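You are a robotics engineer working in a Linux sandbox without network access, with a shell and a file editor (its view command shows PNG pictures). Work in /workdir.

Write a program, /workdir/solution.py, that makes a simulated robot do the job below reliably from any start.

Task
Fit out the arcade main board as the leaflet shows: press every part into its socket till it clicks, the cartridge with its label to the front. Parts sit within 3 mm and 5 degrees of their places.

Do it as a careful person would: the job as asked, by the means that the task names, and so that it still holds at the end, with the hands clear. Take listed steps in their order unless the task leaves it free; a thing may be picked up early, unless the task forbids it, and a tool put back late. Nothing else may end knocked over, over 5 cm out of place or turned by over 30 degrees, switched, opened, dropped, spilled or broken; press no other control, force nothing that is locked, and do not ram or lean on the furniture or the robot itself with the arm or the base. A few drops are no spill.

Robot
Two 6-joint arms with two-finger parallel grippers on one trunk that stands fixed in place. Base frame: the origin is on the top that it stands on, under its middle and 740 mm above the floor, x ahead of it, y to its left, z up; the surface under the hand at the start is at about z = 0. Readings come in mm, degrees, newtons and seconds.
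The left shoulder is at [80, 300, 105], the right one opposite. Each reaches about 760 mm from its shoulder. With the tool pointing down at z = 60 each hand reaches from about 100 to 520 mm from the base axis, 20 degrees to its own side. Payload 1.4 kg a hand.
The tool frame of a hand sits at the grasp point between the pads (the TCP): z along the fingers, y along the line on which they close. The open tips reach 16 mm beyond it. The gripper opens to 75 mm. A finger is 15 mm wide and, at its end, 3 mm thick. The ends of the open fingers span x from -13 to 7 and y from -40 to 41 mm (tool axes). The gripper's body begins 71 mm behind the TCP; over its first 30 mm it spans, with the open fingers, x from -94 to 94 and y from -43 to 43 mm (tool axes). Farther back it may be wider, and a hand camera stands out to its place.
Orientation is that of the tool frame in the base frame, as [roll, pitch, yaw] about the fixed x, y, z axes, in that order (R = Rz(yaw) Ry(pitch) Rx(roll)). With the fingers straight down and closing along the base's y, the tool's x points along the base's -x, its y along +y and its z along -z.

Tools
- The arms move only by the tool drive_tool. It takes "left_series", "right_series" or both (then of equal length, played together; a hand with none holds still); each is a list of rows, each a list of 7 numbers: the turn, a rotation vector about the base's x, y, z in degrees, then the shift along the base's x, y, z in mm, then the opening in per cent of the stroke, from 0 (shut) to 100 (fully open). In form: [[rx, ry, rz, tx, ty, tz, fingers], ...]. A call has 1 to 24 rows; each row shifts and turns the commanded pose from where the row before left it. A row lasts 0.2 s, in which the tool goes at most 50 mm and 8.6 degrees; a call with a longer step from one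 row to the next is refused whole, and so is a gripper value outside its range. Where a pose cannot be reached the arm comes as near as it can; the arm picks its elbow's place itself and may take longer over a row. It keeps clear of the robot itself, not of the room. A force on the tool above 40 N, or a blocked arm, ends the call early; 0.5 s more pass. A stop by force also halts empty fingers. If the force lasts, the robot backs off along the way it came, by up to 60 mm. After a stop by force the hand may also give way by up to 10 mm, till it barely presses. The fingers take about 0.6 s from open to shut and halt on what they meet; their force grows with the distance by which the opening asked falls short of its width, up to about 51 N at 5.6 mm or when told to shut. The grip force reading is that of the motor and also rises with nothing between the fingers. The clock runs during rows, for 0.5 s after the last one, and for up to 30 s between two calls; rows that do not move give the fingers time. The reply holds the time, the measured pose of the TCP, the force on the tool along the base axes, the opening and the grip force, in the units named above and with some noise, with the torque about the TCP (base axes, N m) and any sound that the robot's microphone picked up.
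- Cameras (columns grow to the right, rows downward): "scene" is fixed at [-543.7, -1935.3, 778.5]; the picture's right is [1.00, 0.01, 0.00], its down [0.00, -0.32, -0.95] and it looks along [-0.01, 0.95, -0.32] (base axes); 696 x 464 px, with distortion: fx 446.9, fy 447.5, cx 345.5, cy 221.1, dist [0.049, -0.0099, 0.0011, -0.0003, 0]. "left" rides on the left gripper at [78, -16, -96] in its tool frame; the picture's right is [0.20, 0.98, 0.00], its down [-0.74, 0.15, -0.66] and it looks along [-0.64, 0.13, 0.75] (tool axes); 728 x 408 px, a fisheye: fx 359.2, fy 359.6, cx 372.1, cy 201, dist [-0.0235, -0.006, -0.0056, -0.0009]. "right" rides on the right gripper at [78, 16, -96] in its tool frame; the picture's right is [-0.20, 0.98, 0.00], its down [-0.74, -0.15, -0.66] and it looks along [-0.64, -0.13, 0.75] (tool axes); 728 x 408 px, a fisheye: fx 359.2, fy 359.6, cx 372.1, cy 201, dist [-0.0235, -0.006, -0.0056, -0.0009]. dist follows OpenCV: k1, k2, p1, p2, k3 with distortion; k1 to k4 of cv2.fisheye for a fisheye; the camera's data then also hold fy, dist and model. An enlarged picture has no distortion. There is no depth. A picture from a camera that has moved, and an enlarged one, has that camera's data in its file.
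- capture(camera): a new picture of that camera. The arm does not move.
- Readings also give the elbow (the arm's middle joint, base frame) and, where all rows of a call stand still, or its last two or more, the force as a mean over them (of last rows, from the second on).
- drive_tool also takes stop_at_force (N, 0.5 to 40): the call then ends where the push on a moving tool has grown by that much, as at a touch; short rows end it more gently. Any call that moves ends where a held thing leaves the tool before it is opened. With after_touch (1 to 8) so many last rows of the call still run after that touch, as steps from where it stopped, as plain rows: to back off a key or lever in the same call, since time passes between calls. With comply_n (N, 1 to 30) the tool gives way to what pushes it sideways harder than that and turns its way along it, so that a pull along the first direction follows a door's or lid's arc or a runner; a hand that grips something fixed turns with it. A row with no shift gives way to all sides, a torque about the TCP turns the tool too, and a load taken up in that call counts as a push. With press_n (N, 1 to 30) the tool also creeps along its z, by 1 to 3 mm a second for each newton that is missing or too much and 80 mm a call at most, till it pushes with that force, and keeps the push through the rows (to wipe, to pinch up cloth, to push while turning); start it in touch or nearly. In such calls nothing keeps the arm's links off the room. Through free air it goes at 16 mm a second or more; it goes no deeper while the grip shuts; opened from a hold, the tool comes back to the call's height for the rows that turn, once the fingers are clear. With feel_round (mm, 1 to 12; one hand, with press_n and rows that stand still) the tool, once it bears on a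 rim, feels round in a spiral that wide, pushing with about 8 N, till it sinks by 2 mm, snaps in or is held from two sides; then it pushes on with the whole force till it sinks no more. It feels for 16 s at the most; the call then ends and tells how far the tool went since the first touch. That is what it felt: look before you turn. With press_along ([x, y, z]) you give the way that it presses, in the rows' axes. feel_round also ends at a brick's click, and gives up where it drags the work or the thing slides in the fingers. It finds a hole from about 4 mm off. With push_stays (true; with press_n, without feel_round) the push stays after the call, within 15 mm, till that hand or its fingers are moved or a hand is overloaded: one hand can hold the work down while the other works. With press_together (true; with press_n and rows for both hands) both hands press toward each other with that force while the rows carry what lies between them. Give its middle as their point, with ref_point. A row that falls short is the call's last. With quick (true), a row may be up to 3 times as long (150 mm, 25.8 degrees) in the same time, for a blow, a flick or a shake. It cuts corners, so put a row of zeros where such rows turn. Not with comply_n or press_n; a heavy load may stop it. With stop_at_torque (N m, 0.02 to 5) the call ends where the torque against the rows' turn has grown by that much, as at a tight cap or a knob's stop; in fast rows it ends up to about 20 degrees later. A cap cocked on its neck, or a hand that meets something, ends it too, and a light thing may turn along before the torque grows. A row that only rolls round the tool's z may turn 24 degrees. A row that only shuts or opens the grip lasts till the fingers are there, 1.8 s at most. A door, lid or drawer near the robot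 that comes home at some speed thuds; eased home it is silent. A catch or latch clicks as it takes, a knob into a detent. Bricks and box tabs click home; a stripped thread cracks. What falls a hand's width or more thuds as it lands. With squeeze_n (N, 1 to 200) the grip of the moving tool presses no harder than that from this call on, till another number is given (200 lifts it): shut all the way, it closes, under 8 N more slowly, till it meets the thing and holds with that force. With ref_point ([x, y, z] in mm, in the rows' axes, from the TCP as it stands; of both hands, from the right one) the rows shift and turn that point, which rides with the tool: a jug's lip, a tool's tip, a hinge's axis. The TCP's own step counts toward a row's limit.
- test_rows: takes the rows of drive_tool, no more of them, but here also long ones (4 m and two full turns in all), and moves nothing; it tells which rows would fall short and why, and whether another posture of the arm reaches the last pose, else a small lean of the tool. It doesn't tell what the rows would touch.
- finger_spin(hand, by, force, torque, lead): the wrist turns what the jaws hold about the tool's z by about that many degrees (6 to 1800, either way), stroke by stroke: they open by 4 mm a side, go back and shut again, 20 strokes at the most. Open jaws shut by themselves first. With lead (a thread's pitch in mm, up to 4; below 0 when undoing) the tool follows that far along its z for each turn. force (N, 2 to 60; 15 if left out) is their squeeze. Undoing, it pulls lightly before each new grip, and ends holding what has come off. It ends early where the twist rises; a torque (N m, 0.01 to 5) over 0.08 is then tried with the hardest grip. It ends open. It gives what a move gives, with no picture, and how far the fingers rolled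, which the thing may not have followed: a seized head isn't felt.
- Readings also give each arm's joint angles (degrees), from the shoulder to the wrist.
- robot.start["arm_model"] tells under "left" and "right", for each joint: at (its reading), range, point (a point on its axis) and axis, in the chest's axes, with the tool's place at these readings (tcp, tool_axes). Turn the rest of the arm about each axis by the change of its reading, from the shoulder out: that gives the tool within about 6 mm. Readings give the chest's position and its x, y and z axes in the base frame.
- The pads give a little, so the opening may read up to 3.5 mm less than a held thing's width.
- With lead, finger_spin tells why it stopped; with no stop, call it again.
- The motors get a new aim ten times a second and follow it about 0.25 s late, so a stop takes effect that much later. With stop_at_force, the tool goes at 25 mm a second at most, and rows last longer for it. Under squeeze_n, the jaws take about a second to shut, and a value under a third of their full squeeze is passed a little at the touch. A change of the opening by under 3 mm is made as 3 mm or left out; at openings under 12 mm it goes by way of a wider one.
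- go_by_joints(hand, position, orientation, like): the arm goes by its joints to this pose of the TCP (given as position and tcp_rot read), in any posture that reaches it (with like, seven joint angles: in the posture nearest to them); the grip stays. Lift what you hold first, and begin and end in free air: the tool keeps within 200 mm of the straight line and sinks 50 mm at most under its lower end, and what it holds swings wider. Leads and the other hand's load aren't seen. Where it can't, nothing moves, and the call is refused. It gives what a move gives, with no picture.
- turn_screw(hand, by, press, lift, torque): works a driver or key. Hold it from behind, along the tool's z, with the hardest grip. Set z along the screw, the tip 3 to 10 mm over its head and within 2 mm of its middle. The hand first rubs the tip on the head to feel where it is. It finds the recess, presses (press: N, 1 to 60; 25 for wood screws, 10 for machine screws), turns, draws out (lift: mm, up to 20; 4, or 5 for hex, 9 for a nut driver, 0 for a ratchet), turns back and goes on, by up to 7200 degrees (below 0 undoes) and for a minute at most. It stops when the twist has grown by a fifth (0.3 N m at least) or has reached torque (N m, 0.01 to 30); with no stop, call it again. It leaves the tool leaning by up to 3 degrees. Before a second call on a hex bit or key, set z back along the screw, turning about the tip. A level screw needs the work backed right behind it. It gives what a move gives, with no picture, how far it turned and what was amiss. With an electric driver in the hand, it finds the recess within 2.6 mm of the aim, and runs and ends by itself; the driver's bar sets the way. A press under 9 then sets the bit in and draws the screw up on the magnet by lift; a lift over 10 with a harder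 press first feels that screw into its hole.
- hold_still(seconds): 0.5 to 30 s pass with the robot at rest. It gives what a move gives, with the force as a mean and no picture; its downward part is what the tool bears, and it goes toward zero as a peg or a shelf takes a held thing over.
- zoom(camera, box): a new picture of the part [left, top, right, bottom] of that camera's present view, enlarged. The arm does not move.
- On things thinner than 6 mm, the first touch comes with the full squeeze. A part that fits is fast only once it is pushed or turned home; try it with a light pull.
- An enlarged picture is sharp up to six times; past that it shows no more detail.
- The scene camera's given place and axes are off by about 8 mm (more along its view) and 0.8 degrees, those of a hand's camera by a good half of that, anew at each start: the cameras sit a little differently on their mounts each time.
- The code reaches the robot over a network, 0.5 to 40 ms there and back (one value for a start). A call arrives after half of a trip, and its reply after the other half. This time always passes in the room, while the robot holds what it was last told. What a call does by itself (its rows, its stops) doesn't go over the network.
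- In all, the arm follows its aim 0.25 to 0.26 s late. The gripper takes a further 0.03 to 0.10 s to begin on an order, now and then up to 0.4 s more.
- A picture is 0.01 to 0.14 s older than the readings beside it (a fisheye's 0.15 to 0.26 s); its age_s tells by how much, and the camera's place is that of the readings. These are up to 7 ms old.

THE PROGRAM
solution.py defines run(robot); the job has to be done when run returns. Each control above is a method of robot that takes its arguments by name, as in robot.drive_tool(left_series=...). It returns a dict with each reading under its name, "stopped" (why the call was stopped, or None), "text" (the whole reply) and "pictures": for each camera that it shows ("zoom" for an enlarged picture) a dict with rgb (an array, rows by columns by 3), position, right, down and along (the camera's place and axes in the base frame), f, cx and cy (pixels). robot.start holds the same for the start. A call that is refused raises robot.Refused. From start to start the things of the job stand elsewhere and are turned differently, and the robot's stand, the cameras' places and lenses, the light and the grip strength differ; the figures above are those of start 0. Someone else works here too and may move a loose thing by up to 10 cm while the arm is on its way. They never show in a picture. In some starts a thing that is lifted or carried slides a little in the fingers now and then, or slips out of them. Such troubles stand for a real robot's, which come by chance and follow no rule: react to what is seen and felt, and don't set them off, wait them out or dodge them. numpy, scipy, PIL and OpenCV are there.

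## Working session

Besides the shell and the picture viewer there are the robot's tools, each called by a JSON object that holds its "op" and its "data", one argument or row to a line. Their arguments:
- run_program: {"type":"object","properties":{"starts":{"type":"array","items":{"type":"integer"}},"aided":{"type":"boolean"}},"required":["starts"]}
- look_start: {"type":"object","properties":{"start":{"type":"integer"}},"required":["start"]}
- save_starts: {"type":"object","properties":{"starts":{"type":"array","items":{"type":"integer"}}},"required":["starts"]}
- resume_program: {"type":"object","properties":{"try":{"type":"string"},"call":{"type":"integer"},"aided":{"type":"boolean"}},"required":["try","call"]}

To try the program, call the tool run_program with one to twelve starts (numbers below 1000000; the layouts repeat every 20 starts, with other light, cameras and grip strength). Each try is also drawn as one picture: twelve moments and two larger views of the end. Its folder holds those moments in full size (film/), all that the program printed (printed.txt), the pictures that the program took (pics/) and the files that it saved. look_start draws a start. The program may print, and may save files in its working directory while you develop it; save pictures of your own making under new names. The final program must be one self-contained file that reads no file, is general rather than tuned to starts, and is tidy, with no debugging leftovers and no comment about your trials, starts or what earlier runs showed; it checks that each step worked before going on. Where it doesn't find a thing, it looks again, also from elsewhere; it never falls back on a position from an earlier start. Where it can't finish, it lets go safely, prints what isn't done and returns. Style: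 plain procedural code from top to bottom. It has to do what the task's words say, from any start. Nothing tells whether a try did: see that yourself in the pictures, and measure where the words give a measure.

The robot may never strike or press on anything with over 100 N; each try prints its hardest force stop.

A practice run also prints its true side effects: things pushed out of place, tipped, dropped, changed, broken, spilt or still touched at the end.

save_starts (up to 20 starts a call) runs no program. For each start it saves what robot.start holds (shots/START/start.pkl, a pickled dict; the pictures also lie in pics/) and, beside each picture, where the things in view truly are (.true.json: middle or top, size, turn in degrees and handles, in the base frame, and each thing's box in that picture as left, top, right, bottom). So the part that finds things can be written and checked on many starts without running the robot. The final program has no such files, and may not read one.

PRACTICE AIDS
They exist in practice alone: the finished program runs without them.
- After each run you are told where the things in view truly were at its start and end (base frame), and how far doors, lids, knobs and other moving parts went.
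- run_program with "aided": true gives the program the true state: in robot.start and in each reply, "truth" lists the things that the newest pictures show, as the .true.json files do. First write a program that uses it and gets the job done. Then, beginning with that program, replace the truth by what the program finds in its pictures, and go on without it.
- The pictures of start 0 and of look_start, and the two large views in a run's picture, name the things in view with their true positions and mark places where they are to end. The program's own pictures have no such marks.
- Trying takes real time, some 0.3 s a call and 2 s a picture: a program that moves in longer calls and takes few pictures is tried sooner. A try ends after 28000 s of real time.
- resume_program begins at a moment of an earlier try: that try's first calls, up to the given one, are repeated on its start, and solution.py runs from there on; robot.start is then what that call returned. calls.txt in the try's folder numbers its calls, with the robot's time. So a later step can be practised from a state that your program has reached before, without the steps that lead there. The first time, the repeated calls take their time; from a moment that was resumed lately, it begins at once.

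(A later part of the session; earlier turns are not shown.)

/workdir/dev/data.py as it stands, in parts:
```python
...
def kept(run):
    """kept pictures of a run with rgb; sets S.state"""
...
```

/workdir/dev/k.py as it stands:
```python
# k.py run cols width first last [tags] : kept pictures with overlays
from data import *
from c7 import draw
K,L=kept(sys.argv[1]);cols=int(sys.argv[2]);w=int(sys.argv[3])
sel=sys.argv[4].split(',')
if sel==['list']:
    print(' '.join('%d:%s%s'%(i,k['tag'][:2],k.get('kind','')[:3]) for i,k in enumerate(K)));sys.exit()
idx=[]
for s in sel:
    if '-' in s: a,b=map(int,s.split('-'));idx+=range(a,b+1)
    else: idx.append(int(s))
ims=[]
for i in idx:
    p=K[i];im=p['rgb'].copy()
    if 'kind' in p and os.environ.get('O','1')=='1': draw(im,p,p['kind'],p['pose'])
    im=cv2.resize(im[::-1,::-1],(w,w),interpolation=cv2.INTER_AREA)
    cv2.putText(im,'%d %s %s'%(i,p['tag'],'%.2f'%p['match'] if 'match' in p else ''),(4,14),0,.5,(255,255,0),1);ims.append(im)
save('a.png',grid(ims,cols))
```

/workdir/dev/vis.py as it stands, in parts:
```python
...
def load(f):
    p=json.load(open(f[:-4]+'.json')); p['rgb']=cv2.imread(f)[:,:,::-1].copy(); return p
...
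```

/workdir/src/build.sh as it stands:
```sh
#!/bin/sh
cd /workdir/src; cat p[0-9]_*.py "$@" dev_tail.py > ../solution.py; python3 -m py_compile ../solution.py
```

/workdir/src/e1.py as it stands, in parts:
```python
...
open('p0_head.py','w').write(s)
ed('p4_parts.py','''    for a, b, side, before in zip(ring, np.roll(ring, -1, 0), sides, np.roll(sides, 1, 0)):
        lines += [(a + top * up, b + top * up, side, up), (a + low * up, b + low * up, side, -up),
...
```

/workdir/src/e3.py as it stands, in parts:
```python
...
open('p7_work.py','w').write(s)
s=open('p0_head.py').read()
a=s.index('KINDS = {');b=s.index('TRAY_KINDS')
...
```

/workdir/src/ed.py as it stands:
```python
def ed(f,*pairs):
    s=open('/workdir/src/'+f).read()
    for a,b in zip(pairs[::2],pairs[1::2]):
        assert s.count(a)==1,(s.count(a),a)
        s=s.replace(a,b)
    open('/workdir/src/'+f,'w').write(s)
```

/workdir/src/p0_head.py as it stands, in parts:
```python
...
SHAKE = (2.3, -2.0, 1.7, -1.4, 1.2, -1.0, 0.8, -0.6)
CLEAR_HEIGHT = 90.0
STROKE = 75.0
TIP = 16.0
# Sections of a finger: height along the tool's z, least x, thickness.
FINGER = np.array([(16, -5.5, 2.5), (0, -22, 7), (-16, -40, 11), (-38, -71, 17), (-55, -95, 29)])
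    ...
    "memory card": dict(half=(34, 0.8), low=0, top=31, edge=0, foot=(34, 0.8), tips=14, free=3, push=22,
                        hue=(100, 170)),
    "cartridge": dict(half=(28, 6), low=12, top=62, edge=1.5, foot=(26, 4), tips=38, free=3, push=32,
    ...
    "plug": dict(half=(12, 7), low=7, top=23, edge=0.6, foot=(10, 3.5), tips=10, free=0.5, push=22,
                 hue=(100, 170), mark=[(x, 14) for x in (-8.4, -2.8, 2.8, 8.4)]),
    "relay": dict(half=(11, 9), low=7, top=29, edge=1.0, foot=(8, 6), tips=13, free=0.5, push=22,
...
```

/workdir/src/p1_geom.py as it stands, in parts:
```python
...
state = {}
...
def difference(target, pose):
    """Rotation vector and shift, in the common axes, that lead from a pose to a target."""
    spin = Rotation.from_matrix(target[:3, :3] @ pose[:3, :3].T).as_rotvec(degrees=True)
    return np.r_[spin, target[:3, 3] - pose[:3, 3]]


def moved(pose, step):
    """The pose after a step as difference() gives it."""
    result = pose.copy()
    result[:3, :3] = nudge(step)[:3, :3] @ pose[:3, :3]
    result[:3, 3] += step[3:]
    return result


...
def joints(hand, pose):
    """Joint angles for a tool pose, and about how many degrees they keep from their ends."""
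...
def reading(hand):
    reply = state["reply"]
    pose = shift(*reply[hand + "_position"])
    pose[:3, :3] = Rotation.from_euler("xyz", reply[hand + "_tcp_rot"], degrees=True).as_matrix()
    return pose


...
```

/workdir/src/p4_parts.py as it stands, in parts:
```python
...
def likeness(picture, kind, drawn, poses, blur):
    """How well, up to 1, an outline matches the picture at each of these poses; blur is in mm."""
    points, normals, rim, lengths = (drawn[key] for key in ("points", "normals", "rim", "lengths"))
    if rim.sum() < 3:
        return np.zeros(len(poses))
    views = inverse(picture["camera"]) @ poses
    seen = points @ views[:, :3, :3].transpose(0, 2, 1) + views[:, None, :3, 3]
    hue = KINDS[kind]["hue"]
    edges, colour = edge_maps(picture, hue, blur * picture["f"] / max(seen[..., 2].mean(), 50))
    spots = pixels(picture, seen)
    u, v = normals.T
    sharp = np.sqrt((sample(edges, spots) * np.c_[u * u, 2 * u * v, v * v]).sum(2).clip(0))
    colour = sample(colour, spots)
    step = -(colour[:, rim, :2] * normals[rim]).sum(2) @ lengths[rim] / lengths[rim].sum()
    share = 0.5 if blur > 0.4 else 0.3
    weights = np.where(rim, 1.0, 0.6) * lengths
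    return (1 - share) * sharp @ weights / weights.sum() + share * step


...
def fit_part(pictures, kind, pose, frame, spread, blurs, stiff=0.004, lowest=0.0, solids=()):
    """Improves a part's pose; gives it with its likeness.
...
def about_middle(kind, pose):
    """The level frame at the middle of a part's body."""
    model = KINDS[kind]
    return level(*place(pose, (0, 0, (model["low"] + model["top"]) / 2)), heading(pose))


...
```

View /workdir/v/a.png

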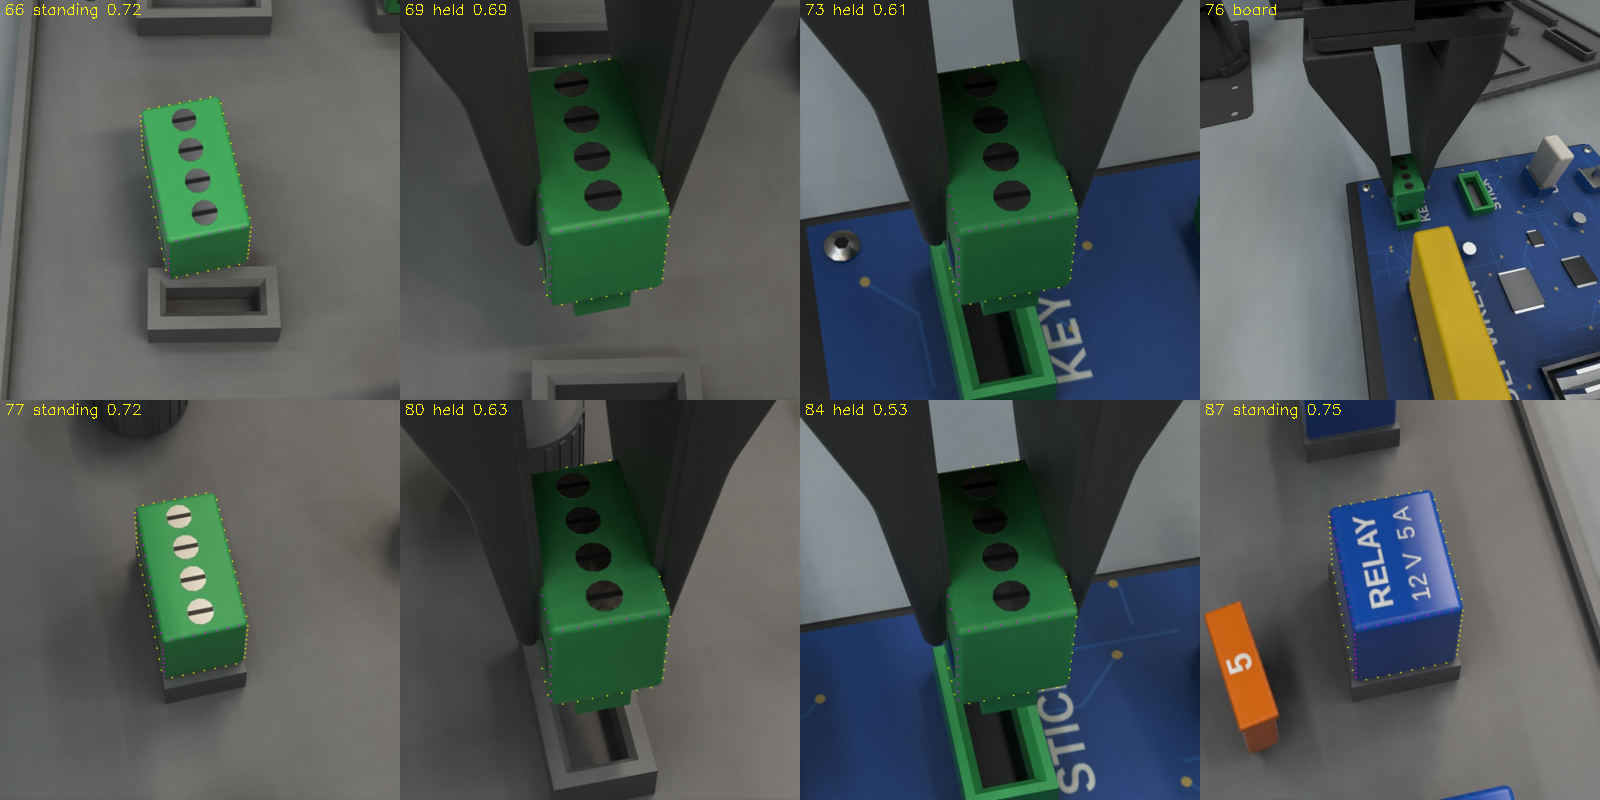

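```bash
cd /workdir/dev; cat > m6.py <<'E'
from data import *
L=pickle.load(open(f'/workdir/runs/{sys.argv[1]}/log.pkl','rb'));h=sys.argv[2];ev=int(sys.argv[3])
S.state['reply']=L['start'];C=S.reading(h);k=0
for i,(n,kw,r) in enumerate(L['log']):
    if n!='drive_tool' or h+'_series' not in kw: continue
    rows=np.array(kw[h+'_series'])
    for row in rows: C=S.moved(C,row[:6])
    S.state['reply']=r;R=S.reading(h)
    extra=[l for l in r['text'].splitlines() if not l.startswith(('left_','right_','clock','chest','heard','left j','right j'))]
    if r['stopped']: C=R
    if len(rows)>=10 and np.abs(rows[-9:,:3]).max()>0.8 and np.abs(rows[-1,:6]).max()<8 and abs(np.abs(rows[-2,:6]).max()/np.abs(rows[-1,:6]).max()-2.33)<0.1:
        k+=1
        if k%ev==0: print(i,R[:3,3].round(),S.difference(C,R).round(1),(S.joints(h,C)[0]-S.joints(h,R)[0]).round(1),extra[:2])
E
python3 m6.py 023_start47 right 7 | cut -c1-200
```

```text
30 [326.  40. 129.] [ 0.4  0.1  0.2 -0.   0.5  1.2] [-0.1 -0.1 -0.1 -0.   0.3  0.2] []
234 [ 309. -295.   64.] [-0.1  0.  -0.1  0.8  0.1  0.7] [ 0.1  0.1 -0.3  0.2 -0.1 -0.2] ['stops so far: 1']
279 [400.  26.  55.] [ 0.4 -0.3 -0.2  1.4  0.4  2.4] [-0.1 -0.2 -0.2 -0.1  0.1 -0.1] ['stops so far: 1']
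333 [204. -78.  70.] [-0.   0.  -0.1  1.7 -0.3  1.7] [-0.3  0.1 -0.5  0.5 -0.   0.2] ['stops so far: 1']
352 [205. -79.  57.] [ 0.  -0.  -0.1  1.4  0.2  2. ] [-0.2  0.1 -0.5  0.5  0.   0.1] ['stops so far: 1']
370 [204. -79. 121.] [-0.  -0.  -0.4  2.   0.7  2.2] [-0.2  0.4 -0.9  0.5 -0.  -0.1] ['stops so far: 1']
389 [204. -78.  71.] [-0.1 -0.3 -0.4  2.5  1.8  2.4] [-0.   0.4 -1.   0.5 -0.3 -0.4] ['stops so far: 1']
408 [208. -79.  57.] [ 0.1 -0.3 -0.4  1.9  2.4  2.4] [ 0.1  0.2 -0.8  0.3 -0.2 -0.5] ['stops so far: 1']
443 [203. -78.  71.] [-0.  -0.2 -0.3  3.   2.7  2.5] [-0.   0.6 -1.2  0.5 -0.2 -0.3] ['stops so far: 1']
462 [205. -78.  56.] [-0.  -0.4 -0.5  2.3  3.2  3. ] [ 0.2  0.4 -1.2  0.6 -0.3 -0.7] ['stops so far: 1']
480 [206. -81. 122.] [ 0.2 -0.2 -0.5  1.3  4.1  2.2] [ 0.3  0.6 -1.1  0.3 -0.  -0.8] ['stops so far: 1']
499 [205. -80.  72.] [ 0.1 -0.2 -0.5  2.8  5.3  2.1] [ 0.3  0.9 -1.5  0.4 -0.1 -0.8] ['stops so far: 1']
518 [208. -79.  57.] [ 0.  -0.4 -0.5  2.3  6.2  2.9] [ 0.6  0.8 -1.6  0.5 -0.3 -1. ] ['stops so far: 1']
550 [200. -80. 121.] [ 0.1 -0.1 -0.3  1.1  5.5  2.7] [ 0.5  0.9 -1.6  0.5 -0.  -0.8] ['stops so far: 1']
569 [205. -79.  71.] [ 0.1 -0.4 -0.4  2.7  5.4  2.3] [ 0.4  0.8 -1.4  0.3 -0.2 -0.8] ['stops so far: 1']
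588 [207. -79.  57.] [-0.1 -0.3 -0.4  2.   5.8  2.9] [ 0.6  0.9 -1.7  0.7 -0.3 -1. ] ['stops so far: 1']
606 [205. -80. 122.] [ 0.1 -0.4 -0.4  2.8  6.   2.8] [ 0.5  1.  -1.7  0.4 -0.3 -0.9] ['stops so far: 1']
625 [206. -79.  71.] [ 0.  -0.5 -0.4  3.   7.9  2.5] [ 0.8  1.2 -1.9  0.4 -0.4 -1.2] ['stops so far: 1']
649 [ 265. -299.  108.] [-0.4  0.  -0.5  3.3  7.   3.2] [ 2.4  0.3 -1.   0.7 -0.4 -2.9] ['stops so far: 1']
675 [205. -79.  56.] [ 0.2 -0.6 -0.4  4.2  7.7  3.7] [ 0.5  1.1 -2.1  0.5 -0.3 -0.9] ['stops so far: 1']
693 [205. -81. 121.] [ 0.1 -0.6 -0.5  4.   8.6  3.3] [ 0.7  1.5 -2.4  0.4 -0.5 -1.2] ['stops so far: 1']
712 [204. -79.  71.] [ 0.2 -0.7 -0.6  5.4 10.1  3.8] [ 0.7  1.6 -2.7  0.5 -0.5 -1.3] ['stops so far: 1']
731 [203. -78.  57.] [ 0.1 -0.6 -0.6  4.7  9.4  4.1] [ 0.7  1.4 -2.6  0.7 -0.5 -1.3] ['stops so far: 1']
750 [ 332. -244.  130.] [ 0.1 -0.8 -0.4  6.1  8.5  3.8] [ 1.3  1.  -2.1  0.3 -0.2 -1.6] ['stops so far: 1']
804 [ 258. -288.  161.] [ 0.  -0.6 -0.6  6.8  9.3  4.9] [ 2.1  1.2 -2.2  0.4 -0.2 -2.7] ['stops so far: 1']
820 [ 334. -244.  131.] [ 0.  -0.7 -0.7  6.2  7.6  5.1] [ 1.1  1.1 -2.6  0.8 -0.2 -1.8] ['stops so far: 1']
839 [ 281. -315.  108.] [-0.6  0.1 -0.6  6.8  8.3  5.4] [ 2.9  0.9 -2.   1.2 -0.7 -3.5] ['stops so far: 1']
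877 [ 378. -294.   40.] [ 0.1 -0.9 -0.8  6.2  8.   5.8] [ 1.1  0.2 -1.8  0.7 -0.  -2. ] ['stops so far: 1']
897 [ 374. -294.   46.] [-0.6 -0.3 -0.9  6.3  7.4  5.9] [ 1.8  0.3 -1.9  1.2 -0.7 -2.7] ['stops so far: 1']
958 [ 314. -246.   51.] [-0.7 -0.2 -1.   5.8  7.3  5.1] [ 2.1  0.7 -2.   1.1 -0.8 -3. ] ['stops so far: 1']/workdir/dev/m6.py:11: RuntimeWarning: divide by zero encountered in scalar divide
  if len(rows)>=10 and np.abs(rows[-9:,:3]).max()>0.8 and np.abs(rows[-1,:6]).max()<8 and abs(np.abs(rows[-2,:6]).max()/np.abs(rows[-1,:6]).max()-2.33)<0.1:
```

```bash
cd /workdir/dev; sed -n 330,332p ../runs/023_start47/calls.txt | cut -c1-500; cat > m6.py <<'E'
from data import *
L=pickle.load(open(f'/workdir/runs/{sys.argv[1]}/log.pkl','rb'));h=sys.argv[2];ev=int(sys.argv[3])
S.state['reply']=L['start'];D=[None,1,2];C=[S.reading(h) for d in D];k=0
for i,(n,kw,r) in enumerate(L['log']):
    if n!='drive_tool' or h+'_series' not in kw: continue
    rows=np.array(kw[h+'_series'])
    for j,d in enumerate(D):
        for row in rows: C[j]=S.moved(C[j],row[:6] if d is None else row[:6].round(d))
    S.state['reply']=r;R=S.reading(h)
    if r['stopped']: C=[R]*3
    if len(rows)>=10 and abs(np.abs(rows[-2,:6]).max()/(1e-9+np.abs(rows[-1,:6]).max())-2.33)<0.1:
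        k+=1
        if k%ev==0: print(i,R[:3,3].round(),*[S.difference(c,R).round(1) for c in C])
E
python3 m6.py 023_start47 right 25 | cut -c1-200;python3 m6.py 023_start49 right 40 | cut -c1-200
```

```text
330 687.5 s drive_tool
331 689.1 s drive_tool
332 689.1 s zoom
308 [401. -17.  52.] [ 0.1 -0.1 -0.2  1.2 -0.   1.9] [0.7 1.6 0.6 0.8 0.3 1.8] [ 0.1 -0.   0.1  1.3 -0.1  1.9]
392 [204. -80.  57.] [ 0.1 -0.2 -0.3  1.7  2.4  2.4] [0.2 1.8 2.3 0.5 0.6 1. ] [0.1 0.1 0.1 1.7 2.3 2.5]
475 [206. -78.  71.] [ 0.  -0.3 -0.5  2.1  3.4  2.6] [ 0.1  2.   2.6  0.5 -0.2  1. ] [ 0.   0.  -0.   2.   3.2  2.5]
556 [204. -79.  57.] [ 0.  -0.2 -0.3  1.7  4.7  2.2] [1.  2.5 2.8 0.3 0.  0.5] [-0.  -0.   0.1  1.5  4.4  2.1]
622 [205. -80. 122.] [-0.  -0.5 -0.4  3.   7.   2.6] [2.5 2.4 2.9 0.5 0.  0.8] [ 0.  -0.   0.1  2.8  6.6  2.4]
701 [205. -81. 122.] [ 0.2 -0.5 -0.6  4.   9.   3.3] [ 3.7 -0.2  2.   0.4  0.3  0.6] [0.2 0.1 0.1 3.8 8.8 3. ]
804 [ 258. -288.  161.] [ 0.  -0.6 -0.6  6.8  9.3  4.9] [6.1 0.  3.1 1.1 0.4 0.7] [-0.   0.1  0.   6.6  9.   4.6]
890 [ 320. -231.  131.] [ 0.9 -0.2 -0.7  6.   8.4  5.5] [-0.8  8.5  5.6  0.6  0.2  0.4] [ 0.1 -0.2  0.1  5.9  8.1  5.4]
391 [300. -92.  58.] [ 0.1 -0.   0.1 -1.2  2.2 -1.7] [-0.9  1.6  3.1  0.1  0.3  0.4] [ 0.1 -0.1  0.1 -1.1  2.2 -1.8]
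509 [299. -95.  60.] [ 0.4 -0.2 -0.1  0.1  4.2 -1.7] [-4.2  0.9  5.2  0.7  1.6  0.5] [ 0.2 -0.2  0.   0.1  4.3 -1.8]
628 [299. -93.  60.] [ 0.3 -0.1 -0.3  0.7  1.9 -3. ] [-5.2 -0.3 10.4  0.7  0.7  0.4] [ 0.1 -0.  -0.2  0.6  1.9 -3.2]
747 [300. -95.  59.] [ 0.4 -0.3 -0.3  3.   3.6 -3.6] [-9.3 -0.4 14.7  0.8  1.   0.5] [ 0.1 -0.1  0.1  3.   3.7 -3.9]
911 [ 358. -205.   49.] [ 0.1  0.3 -0.   4.7  1.5 -2.8] [10.5  2.5 19.2  1.4  0.3  0.7] [ 0.3 -0.2  0.   4.8  1.6 -2.9]
```

```bash
cd /workdir; grep -n -A14 "^USB" runs/023_start49/debug.txt | grep -v "found\|tray\|skew" | head -50; cd dev; python3 k.py 023_start49 4 400 list | tr ' ' '\n' | grep don | tr '\n' ' '; python3 k.py 023_start49 4 400 $(python3 k.py 023_start49 4 400 list | tr ' ' '\n' | grep don | head -8 | cut -d: -f1 | paste -sd,)
```

```text
173:USB {'cost': 8.0, 'opening': 19.0, 'quarter': 0.0, 'lean': -10.0} call 239
174-      [58] standing
175-    standing 0.51 [-0.  -0.   0.   0.2  0.5  0. ] z 5.0
176-      [59] standing
177-    standing 0.35 [-0.  -0.   0.1 -0.6  0.9  0. ] z 5.0
178-      [60] standing
179-    standing 0.28 [-0.   0.  -0.  -1.5  0.1 -0. ] z 5.0
180-  FAILED USB
186-   front plug [0.   0.27] [0.   0.62]
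187-   front plug [0.   0.43] [0.   0.98]
--
202:USB {'cost': 8.0, 'opening': 19.0, 'quarter': 0.0, 'lean': -10.0} call 261
203-      [64] standing
204-    standing 0.52 [-0.  -0.  -0.   0.1  0.2  0. ] z 5.0
205-      [65] standing
206-    standing 0.34 [ 0.  -0.  -0.1  0.1  2.1  0. ] z 5.0
207-      [66] standing
208-    standing 0.26 [-0.  -0.   0.  -2.5  0.8 -0. ] z 5.0
209-  FAILED USB
215-   front plug [0.   0.28] [0.  0.6]
216-   front plug [0.   0.46] [0.   0.97]
--
231:USB {'cost': 8.0, 'opening': 19.0, 'quarter': 0.0, 'lean': -10.0} call 280
232-      [70] standing
233-    standing 0.52 [-0.  -0.  -0.1  0.2  0.2  0. ] z 5.0
234-      [71] standing
235-    standing 0.33 [ 0.  -0.1 -0.  -0.2  1.9  0. ] z 5.0
236-      [72] standing
237-    standing 0.30 [-0.1 -0.   0.  -0.5 -0.5  0. ] z 5.0
238-    miss [-0.1  0.5 -0.1]
239-    lifted [-0.2  0.  -0.1  0.8 -0.2 -0.2] [3.4, -1.1, 0.0]
240-      [73] held
241-    held 0.30 [ 0.1  0.2  0.  -0.2  0.5 -0. ] 0.34 [ 0.1  2.3  0.   0.8  0.7 -0.9]  7.4
242-      [74] board
243-      [75] held
244-    held 0.34 [-0.   0.2  0.  -0.1  0.6 -0. ] 0.38 [-0.1  1.6  0.1  0.7  0.5 -0.4]  7.4
245-      [76] board
58:stdon 59:stdon 60:stdon 64:stdon 65:stdon 66:stdon 70:stdon 71:stdon 72:stdon 73:hedon 75:hedon 77:hedon 
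```

View /workdir/v/a.png

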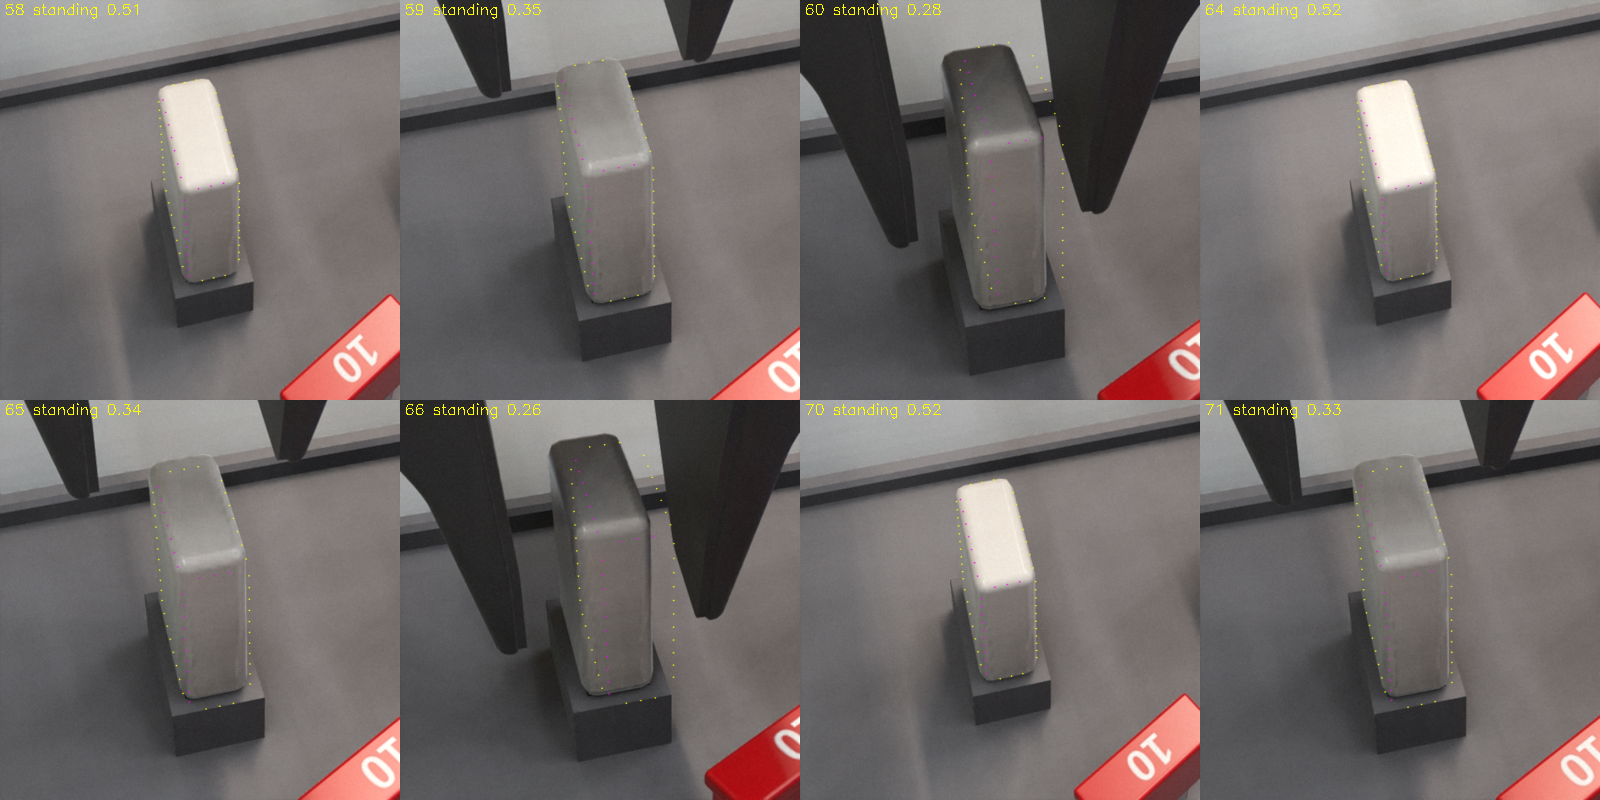

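```bash
cd /workdir/src; python3 - <<'E'
from ed import ed
ed('p4_parts.py','''    share = 0.5 if blur > 0.4 else 0.3
''','''    share = 0.5 if blur > 0.4 else 0.3
    if hue in ("white", "dark") and picture["tool"][2, 3] < SHADOW_HEIGHT:
        share = 0
''')
ed('p0_head.py','''CLEAR_HEIGHT = 90.0
''','''CLEAR_HEIGHT = 90.0
# Below this height the hand's shadow makes a white or dark part look like the tray.
SHADOW_HEIGHT = 95.0
''')
ed('p0_head.py','''hue=(100, 170), mark=[(x, 14) for x in (-8.4, -2.8, 2.8, 8.4)]),''','''hue=(100, 170)),''')
E
./build.sh; cd ../dev; cat > c10.py <<'E'
from data import *
for run in sys.argv[2:]:
  K,L=kept(run)
  for sh in (0,95):
    S.SHADOW_HEIGHT=sh;out=[];first=None
    for i,k in enumerate(K):
        if k.get('kind')!=sys.argv[1] or k['tag']!='standing': continue
        if k['tool'][2,3]>95: first=k['pose'];n=0;pose=first;out.append('| %.2f'%k['match']);continue
        n+=1;spread=1.5 if n==1 else .8
        pose,m=S.fit_part([k],k['kind'],pose,S.about_middle(k['kind'],pose),(0.1,0.1,0.25,spread,spread,0.1),(1.2,0.6,0.3)[spread<1.5:])
        out.append('%.2f %s'%(m,S.difference(pose,first)[3:5].round(1)))
    print(run,sh,' '.join(out))
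E
python3 c10.py dongle 023_start4{5,6,7,8,9} 023_start50 015_start4{2,3,4};  python3 c10.py knob 023_start4{5,6,7,8,9} 023_start50 015_start4{2,3,4}
```

```text
023_start45 0 | 0.64 0.59 [-0.2 -0.7] 0.56 [-0.3 -0.4]
023_start45 95 | 0.64 0.66 [-0.3 -0.8] 0.68 [-0.3 -0.4]
023_start46 0 | 0.51 0.39 [-0.8  0.2] 0.43 [-0.3  0.5]
023_start46 95 | 0.51 0.48 [-0.4  0.3] 0.58 [-0.4  0.6]
023_start47 0 | 0.59 0.44 [-0.2 -0.2] 0.48 [-0.1  0.8]
023_start47 95 | 0.59 0.57 [-0.1 -0.1] 0.60 [-0.1  0.8]
023_start48 0 | 0.48 0.32 [-0.1  0.1] 0.37 [0.3 0.3]
023_start48 95 | 0.48 0.47 [-0.1  0. ] 0.53 [0.2 0.2]
023_start49 0 | 0.51 0.35 [-0.6  0.9] 0.28 [-2.1  1. ] | 0.52 0.34 [0.1 2.1] 0.26 [-2.4  2.9] | 0.52 0.33 [-0.2  1.9] 0.30 [-0.7  1.5]
023_start49 95 | 0.51 0.47 [-0.3  0.7] 0.57 [-0.1  1.1] | 0.52 0.46 [-0.1  0.3] 0.61 [-0.4  0.9] | 0.52 0.45 [-0.3  0.2] 0.59 [-0.8  1.4]
023_start50 0 | 0.69 0.63 [0.1 0.4] 0.62 [ 0.1 -0.4]
023_start50 95 | 0.69 0.65 [0.1 0.4] 0.67 [ 0.1 -0.4]
015_start42 0 | 0.65 0.61 [-0.1 -0.4] 0.61 [-0.6 -0.4] | 0.33 0.27 [ 0.6 -0.5] | 0.52 0.39 [0.2 0.1] 0.46 [-0.1 -0.8] 0.44 [-0.6 -0.4] 0.42 [-0.9 -0.4] 0.42 [-0.3 -0.4]
015_start42 95 | 0.65 0.60 [-0.1 -0.4] 0.67 [-0.6 -0.5] | 0.33 0.32 [1.2 0.4] | 0.52 0.45 [-0.7 -0.2] 0.48 [-0.1 -0.9] 0.46 [-0.4 -0.5] 0.49 [-0.9 -0.3] 0.48 [-0.7 -0.4]
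015_start43 0 | 0.66 0.57 [-0.1  1.2] 0.65 [-0.7  0.3] 0.67 [-0.4  0.7]
015_start43 95 | 0.66 0.65 [-0.2  1.2] 0.73 [-0.7  0.2] 0.76 [-0.4  0.7]
015_start44 0 | 0.57 0.45 [-0.9  0.6] 0.52 [-0.5 -0.1]
015_start44 95 | 0.57 0.61 [-0.9  0.6] 0.64 [-0.5  0. ]
023_start45 0 | 0.53 0.46 [-0.1 -0.1] 0.46 [-0.   0.6]
023_start45 95 | 0.53 0.55 [-0.1 -0.1] 0.56 [0.1 0.7]
023_start46 0 | 0.43 0.45 [-0.8  0.9] 0.43 [-0.8  0.3]
023_start46 95 | 0.43 0.55 [-0.8  0.9] 0.50 [-0.9  0.2]
023_start47 0 | 0.54 0.51 [-1.   0.3] 0.44 [-0.9  0.2] | 0.46 0.50 [-0.6  0.9] 0.47 [-0.2 -0. ]
023_start47 95 | 0.54 0.58 [-0.8  0.7] 0.57 [-0.8  0.2] | 0.46 0.59 [-0.6  0.9] 0.57 [-0.2 -0.1]
023_start48 0 | 0.47 0.48 [-0.3 -0.3] 0.43 [-0.5 -1.5]
023_start48 95 | 0.47 0.54 [-0.3 -0.4] 0.51 [-0.  -1.7]
023_start49 0 | 0.53 0.54 [-0.5 -0.4] 0.47 [-0.7 -0. ]
023_start49 95 | 0.53 0.60 [-0.4 -0.3] 0.59 [-0.7 -0. ]
023_start50 0 | 0.45 0.48 [0.3 0.4] 0.47 [ 0.4 -0. ]
023_start50 95 | 0.45 0.58 [0.3 0.4] 0.57 [ 0.4 -0.1]
015_start42 0 | 0.45 0.49 [0.  0.6] 0.47 [0.  0.5]
015_start42 95 | 0.45 0.56 [-0.   0.6] 0.56 [0.  0.6]
015_start43 0 | 0.43 0.54 [0.5 1. ] 0.50 [0.2 1.1]
015_start43 95 | 0.43 0.61 [0.5 1. ] 0.57 [0.3 1. ]
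015_start44 0 | 0.50 0.48 [0.5 0.7] 0.47 [0.3 0.4]
015_start44 95 | 0.50 0.59 [0.5 0.7] 0.56 [0.3 0.4]
```

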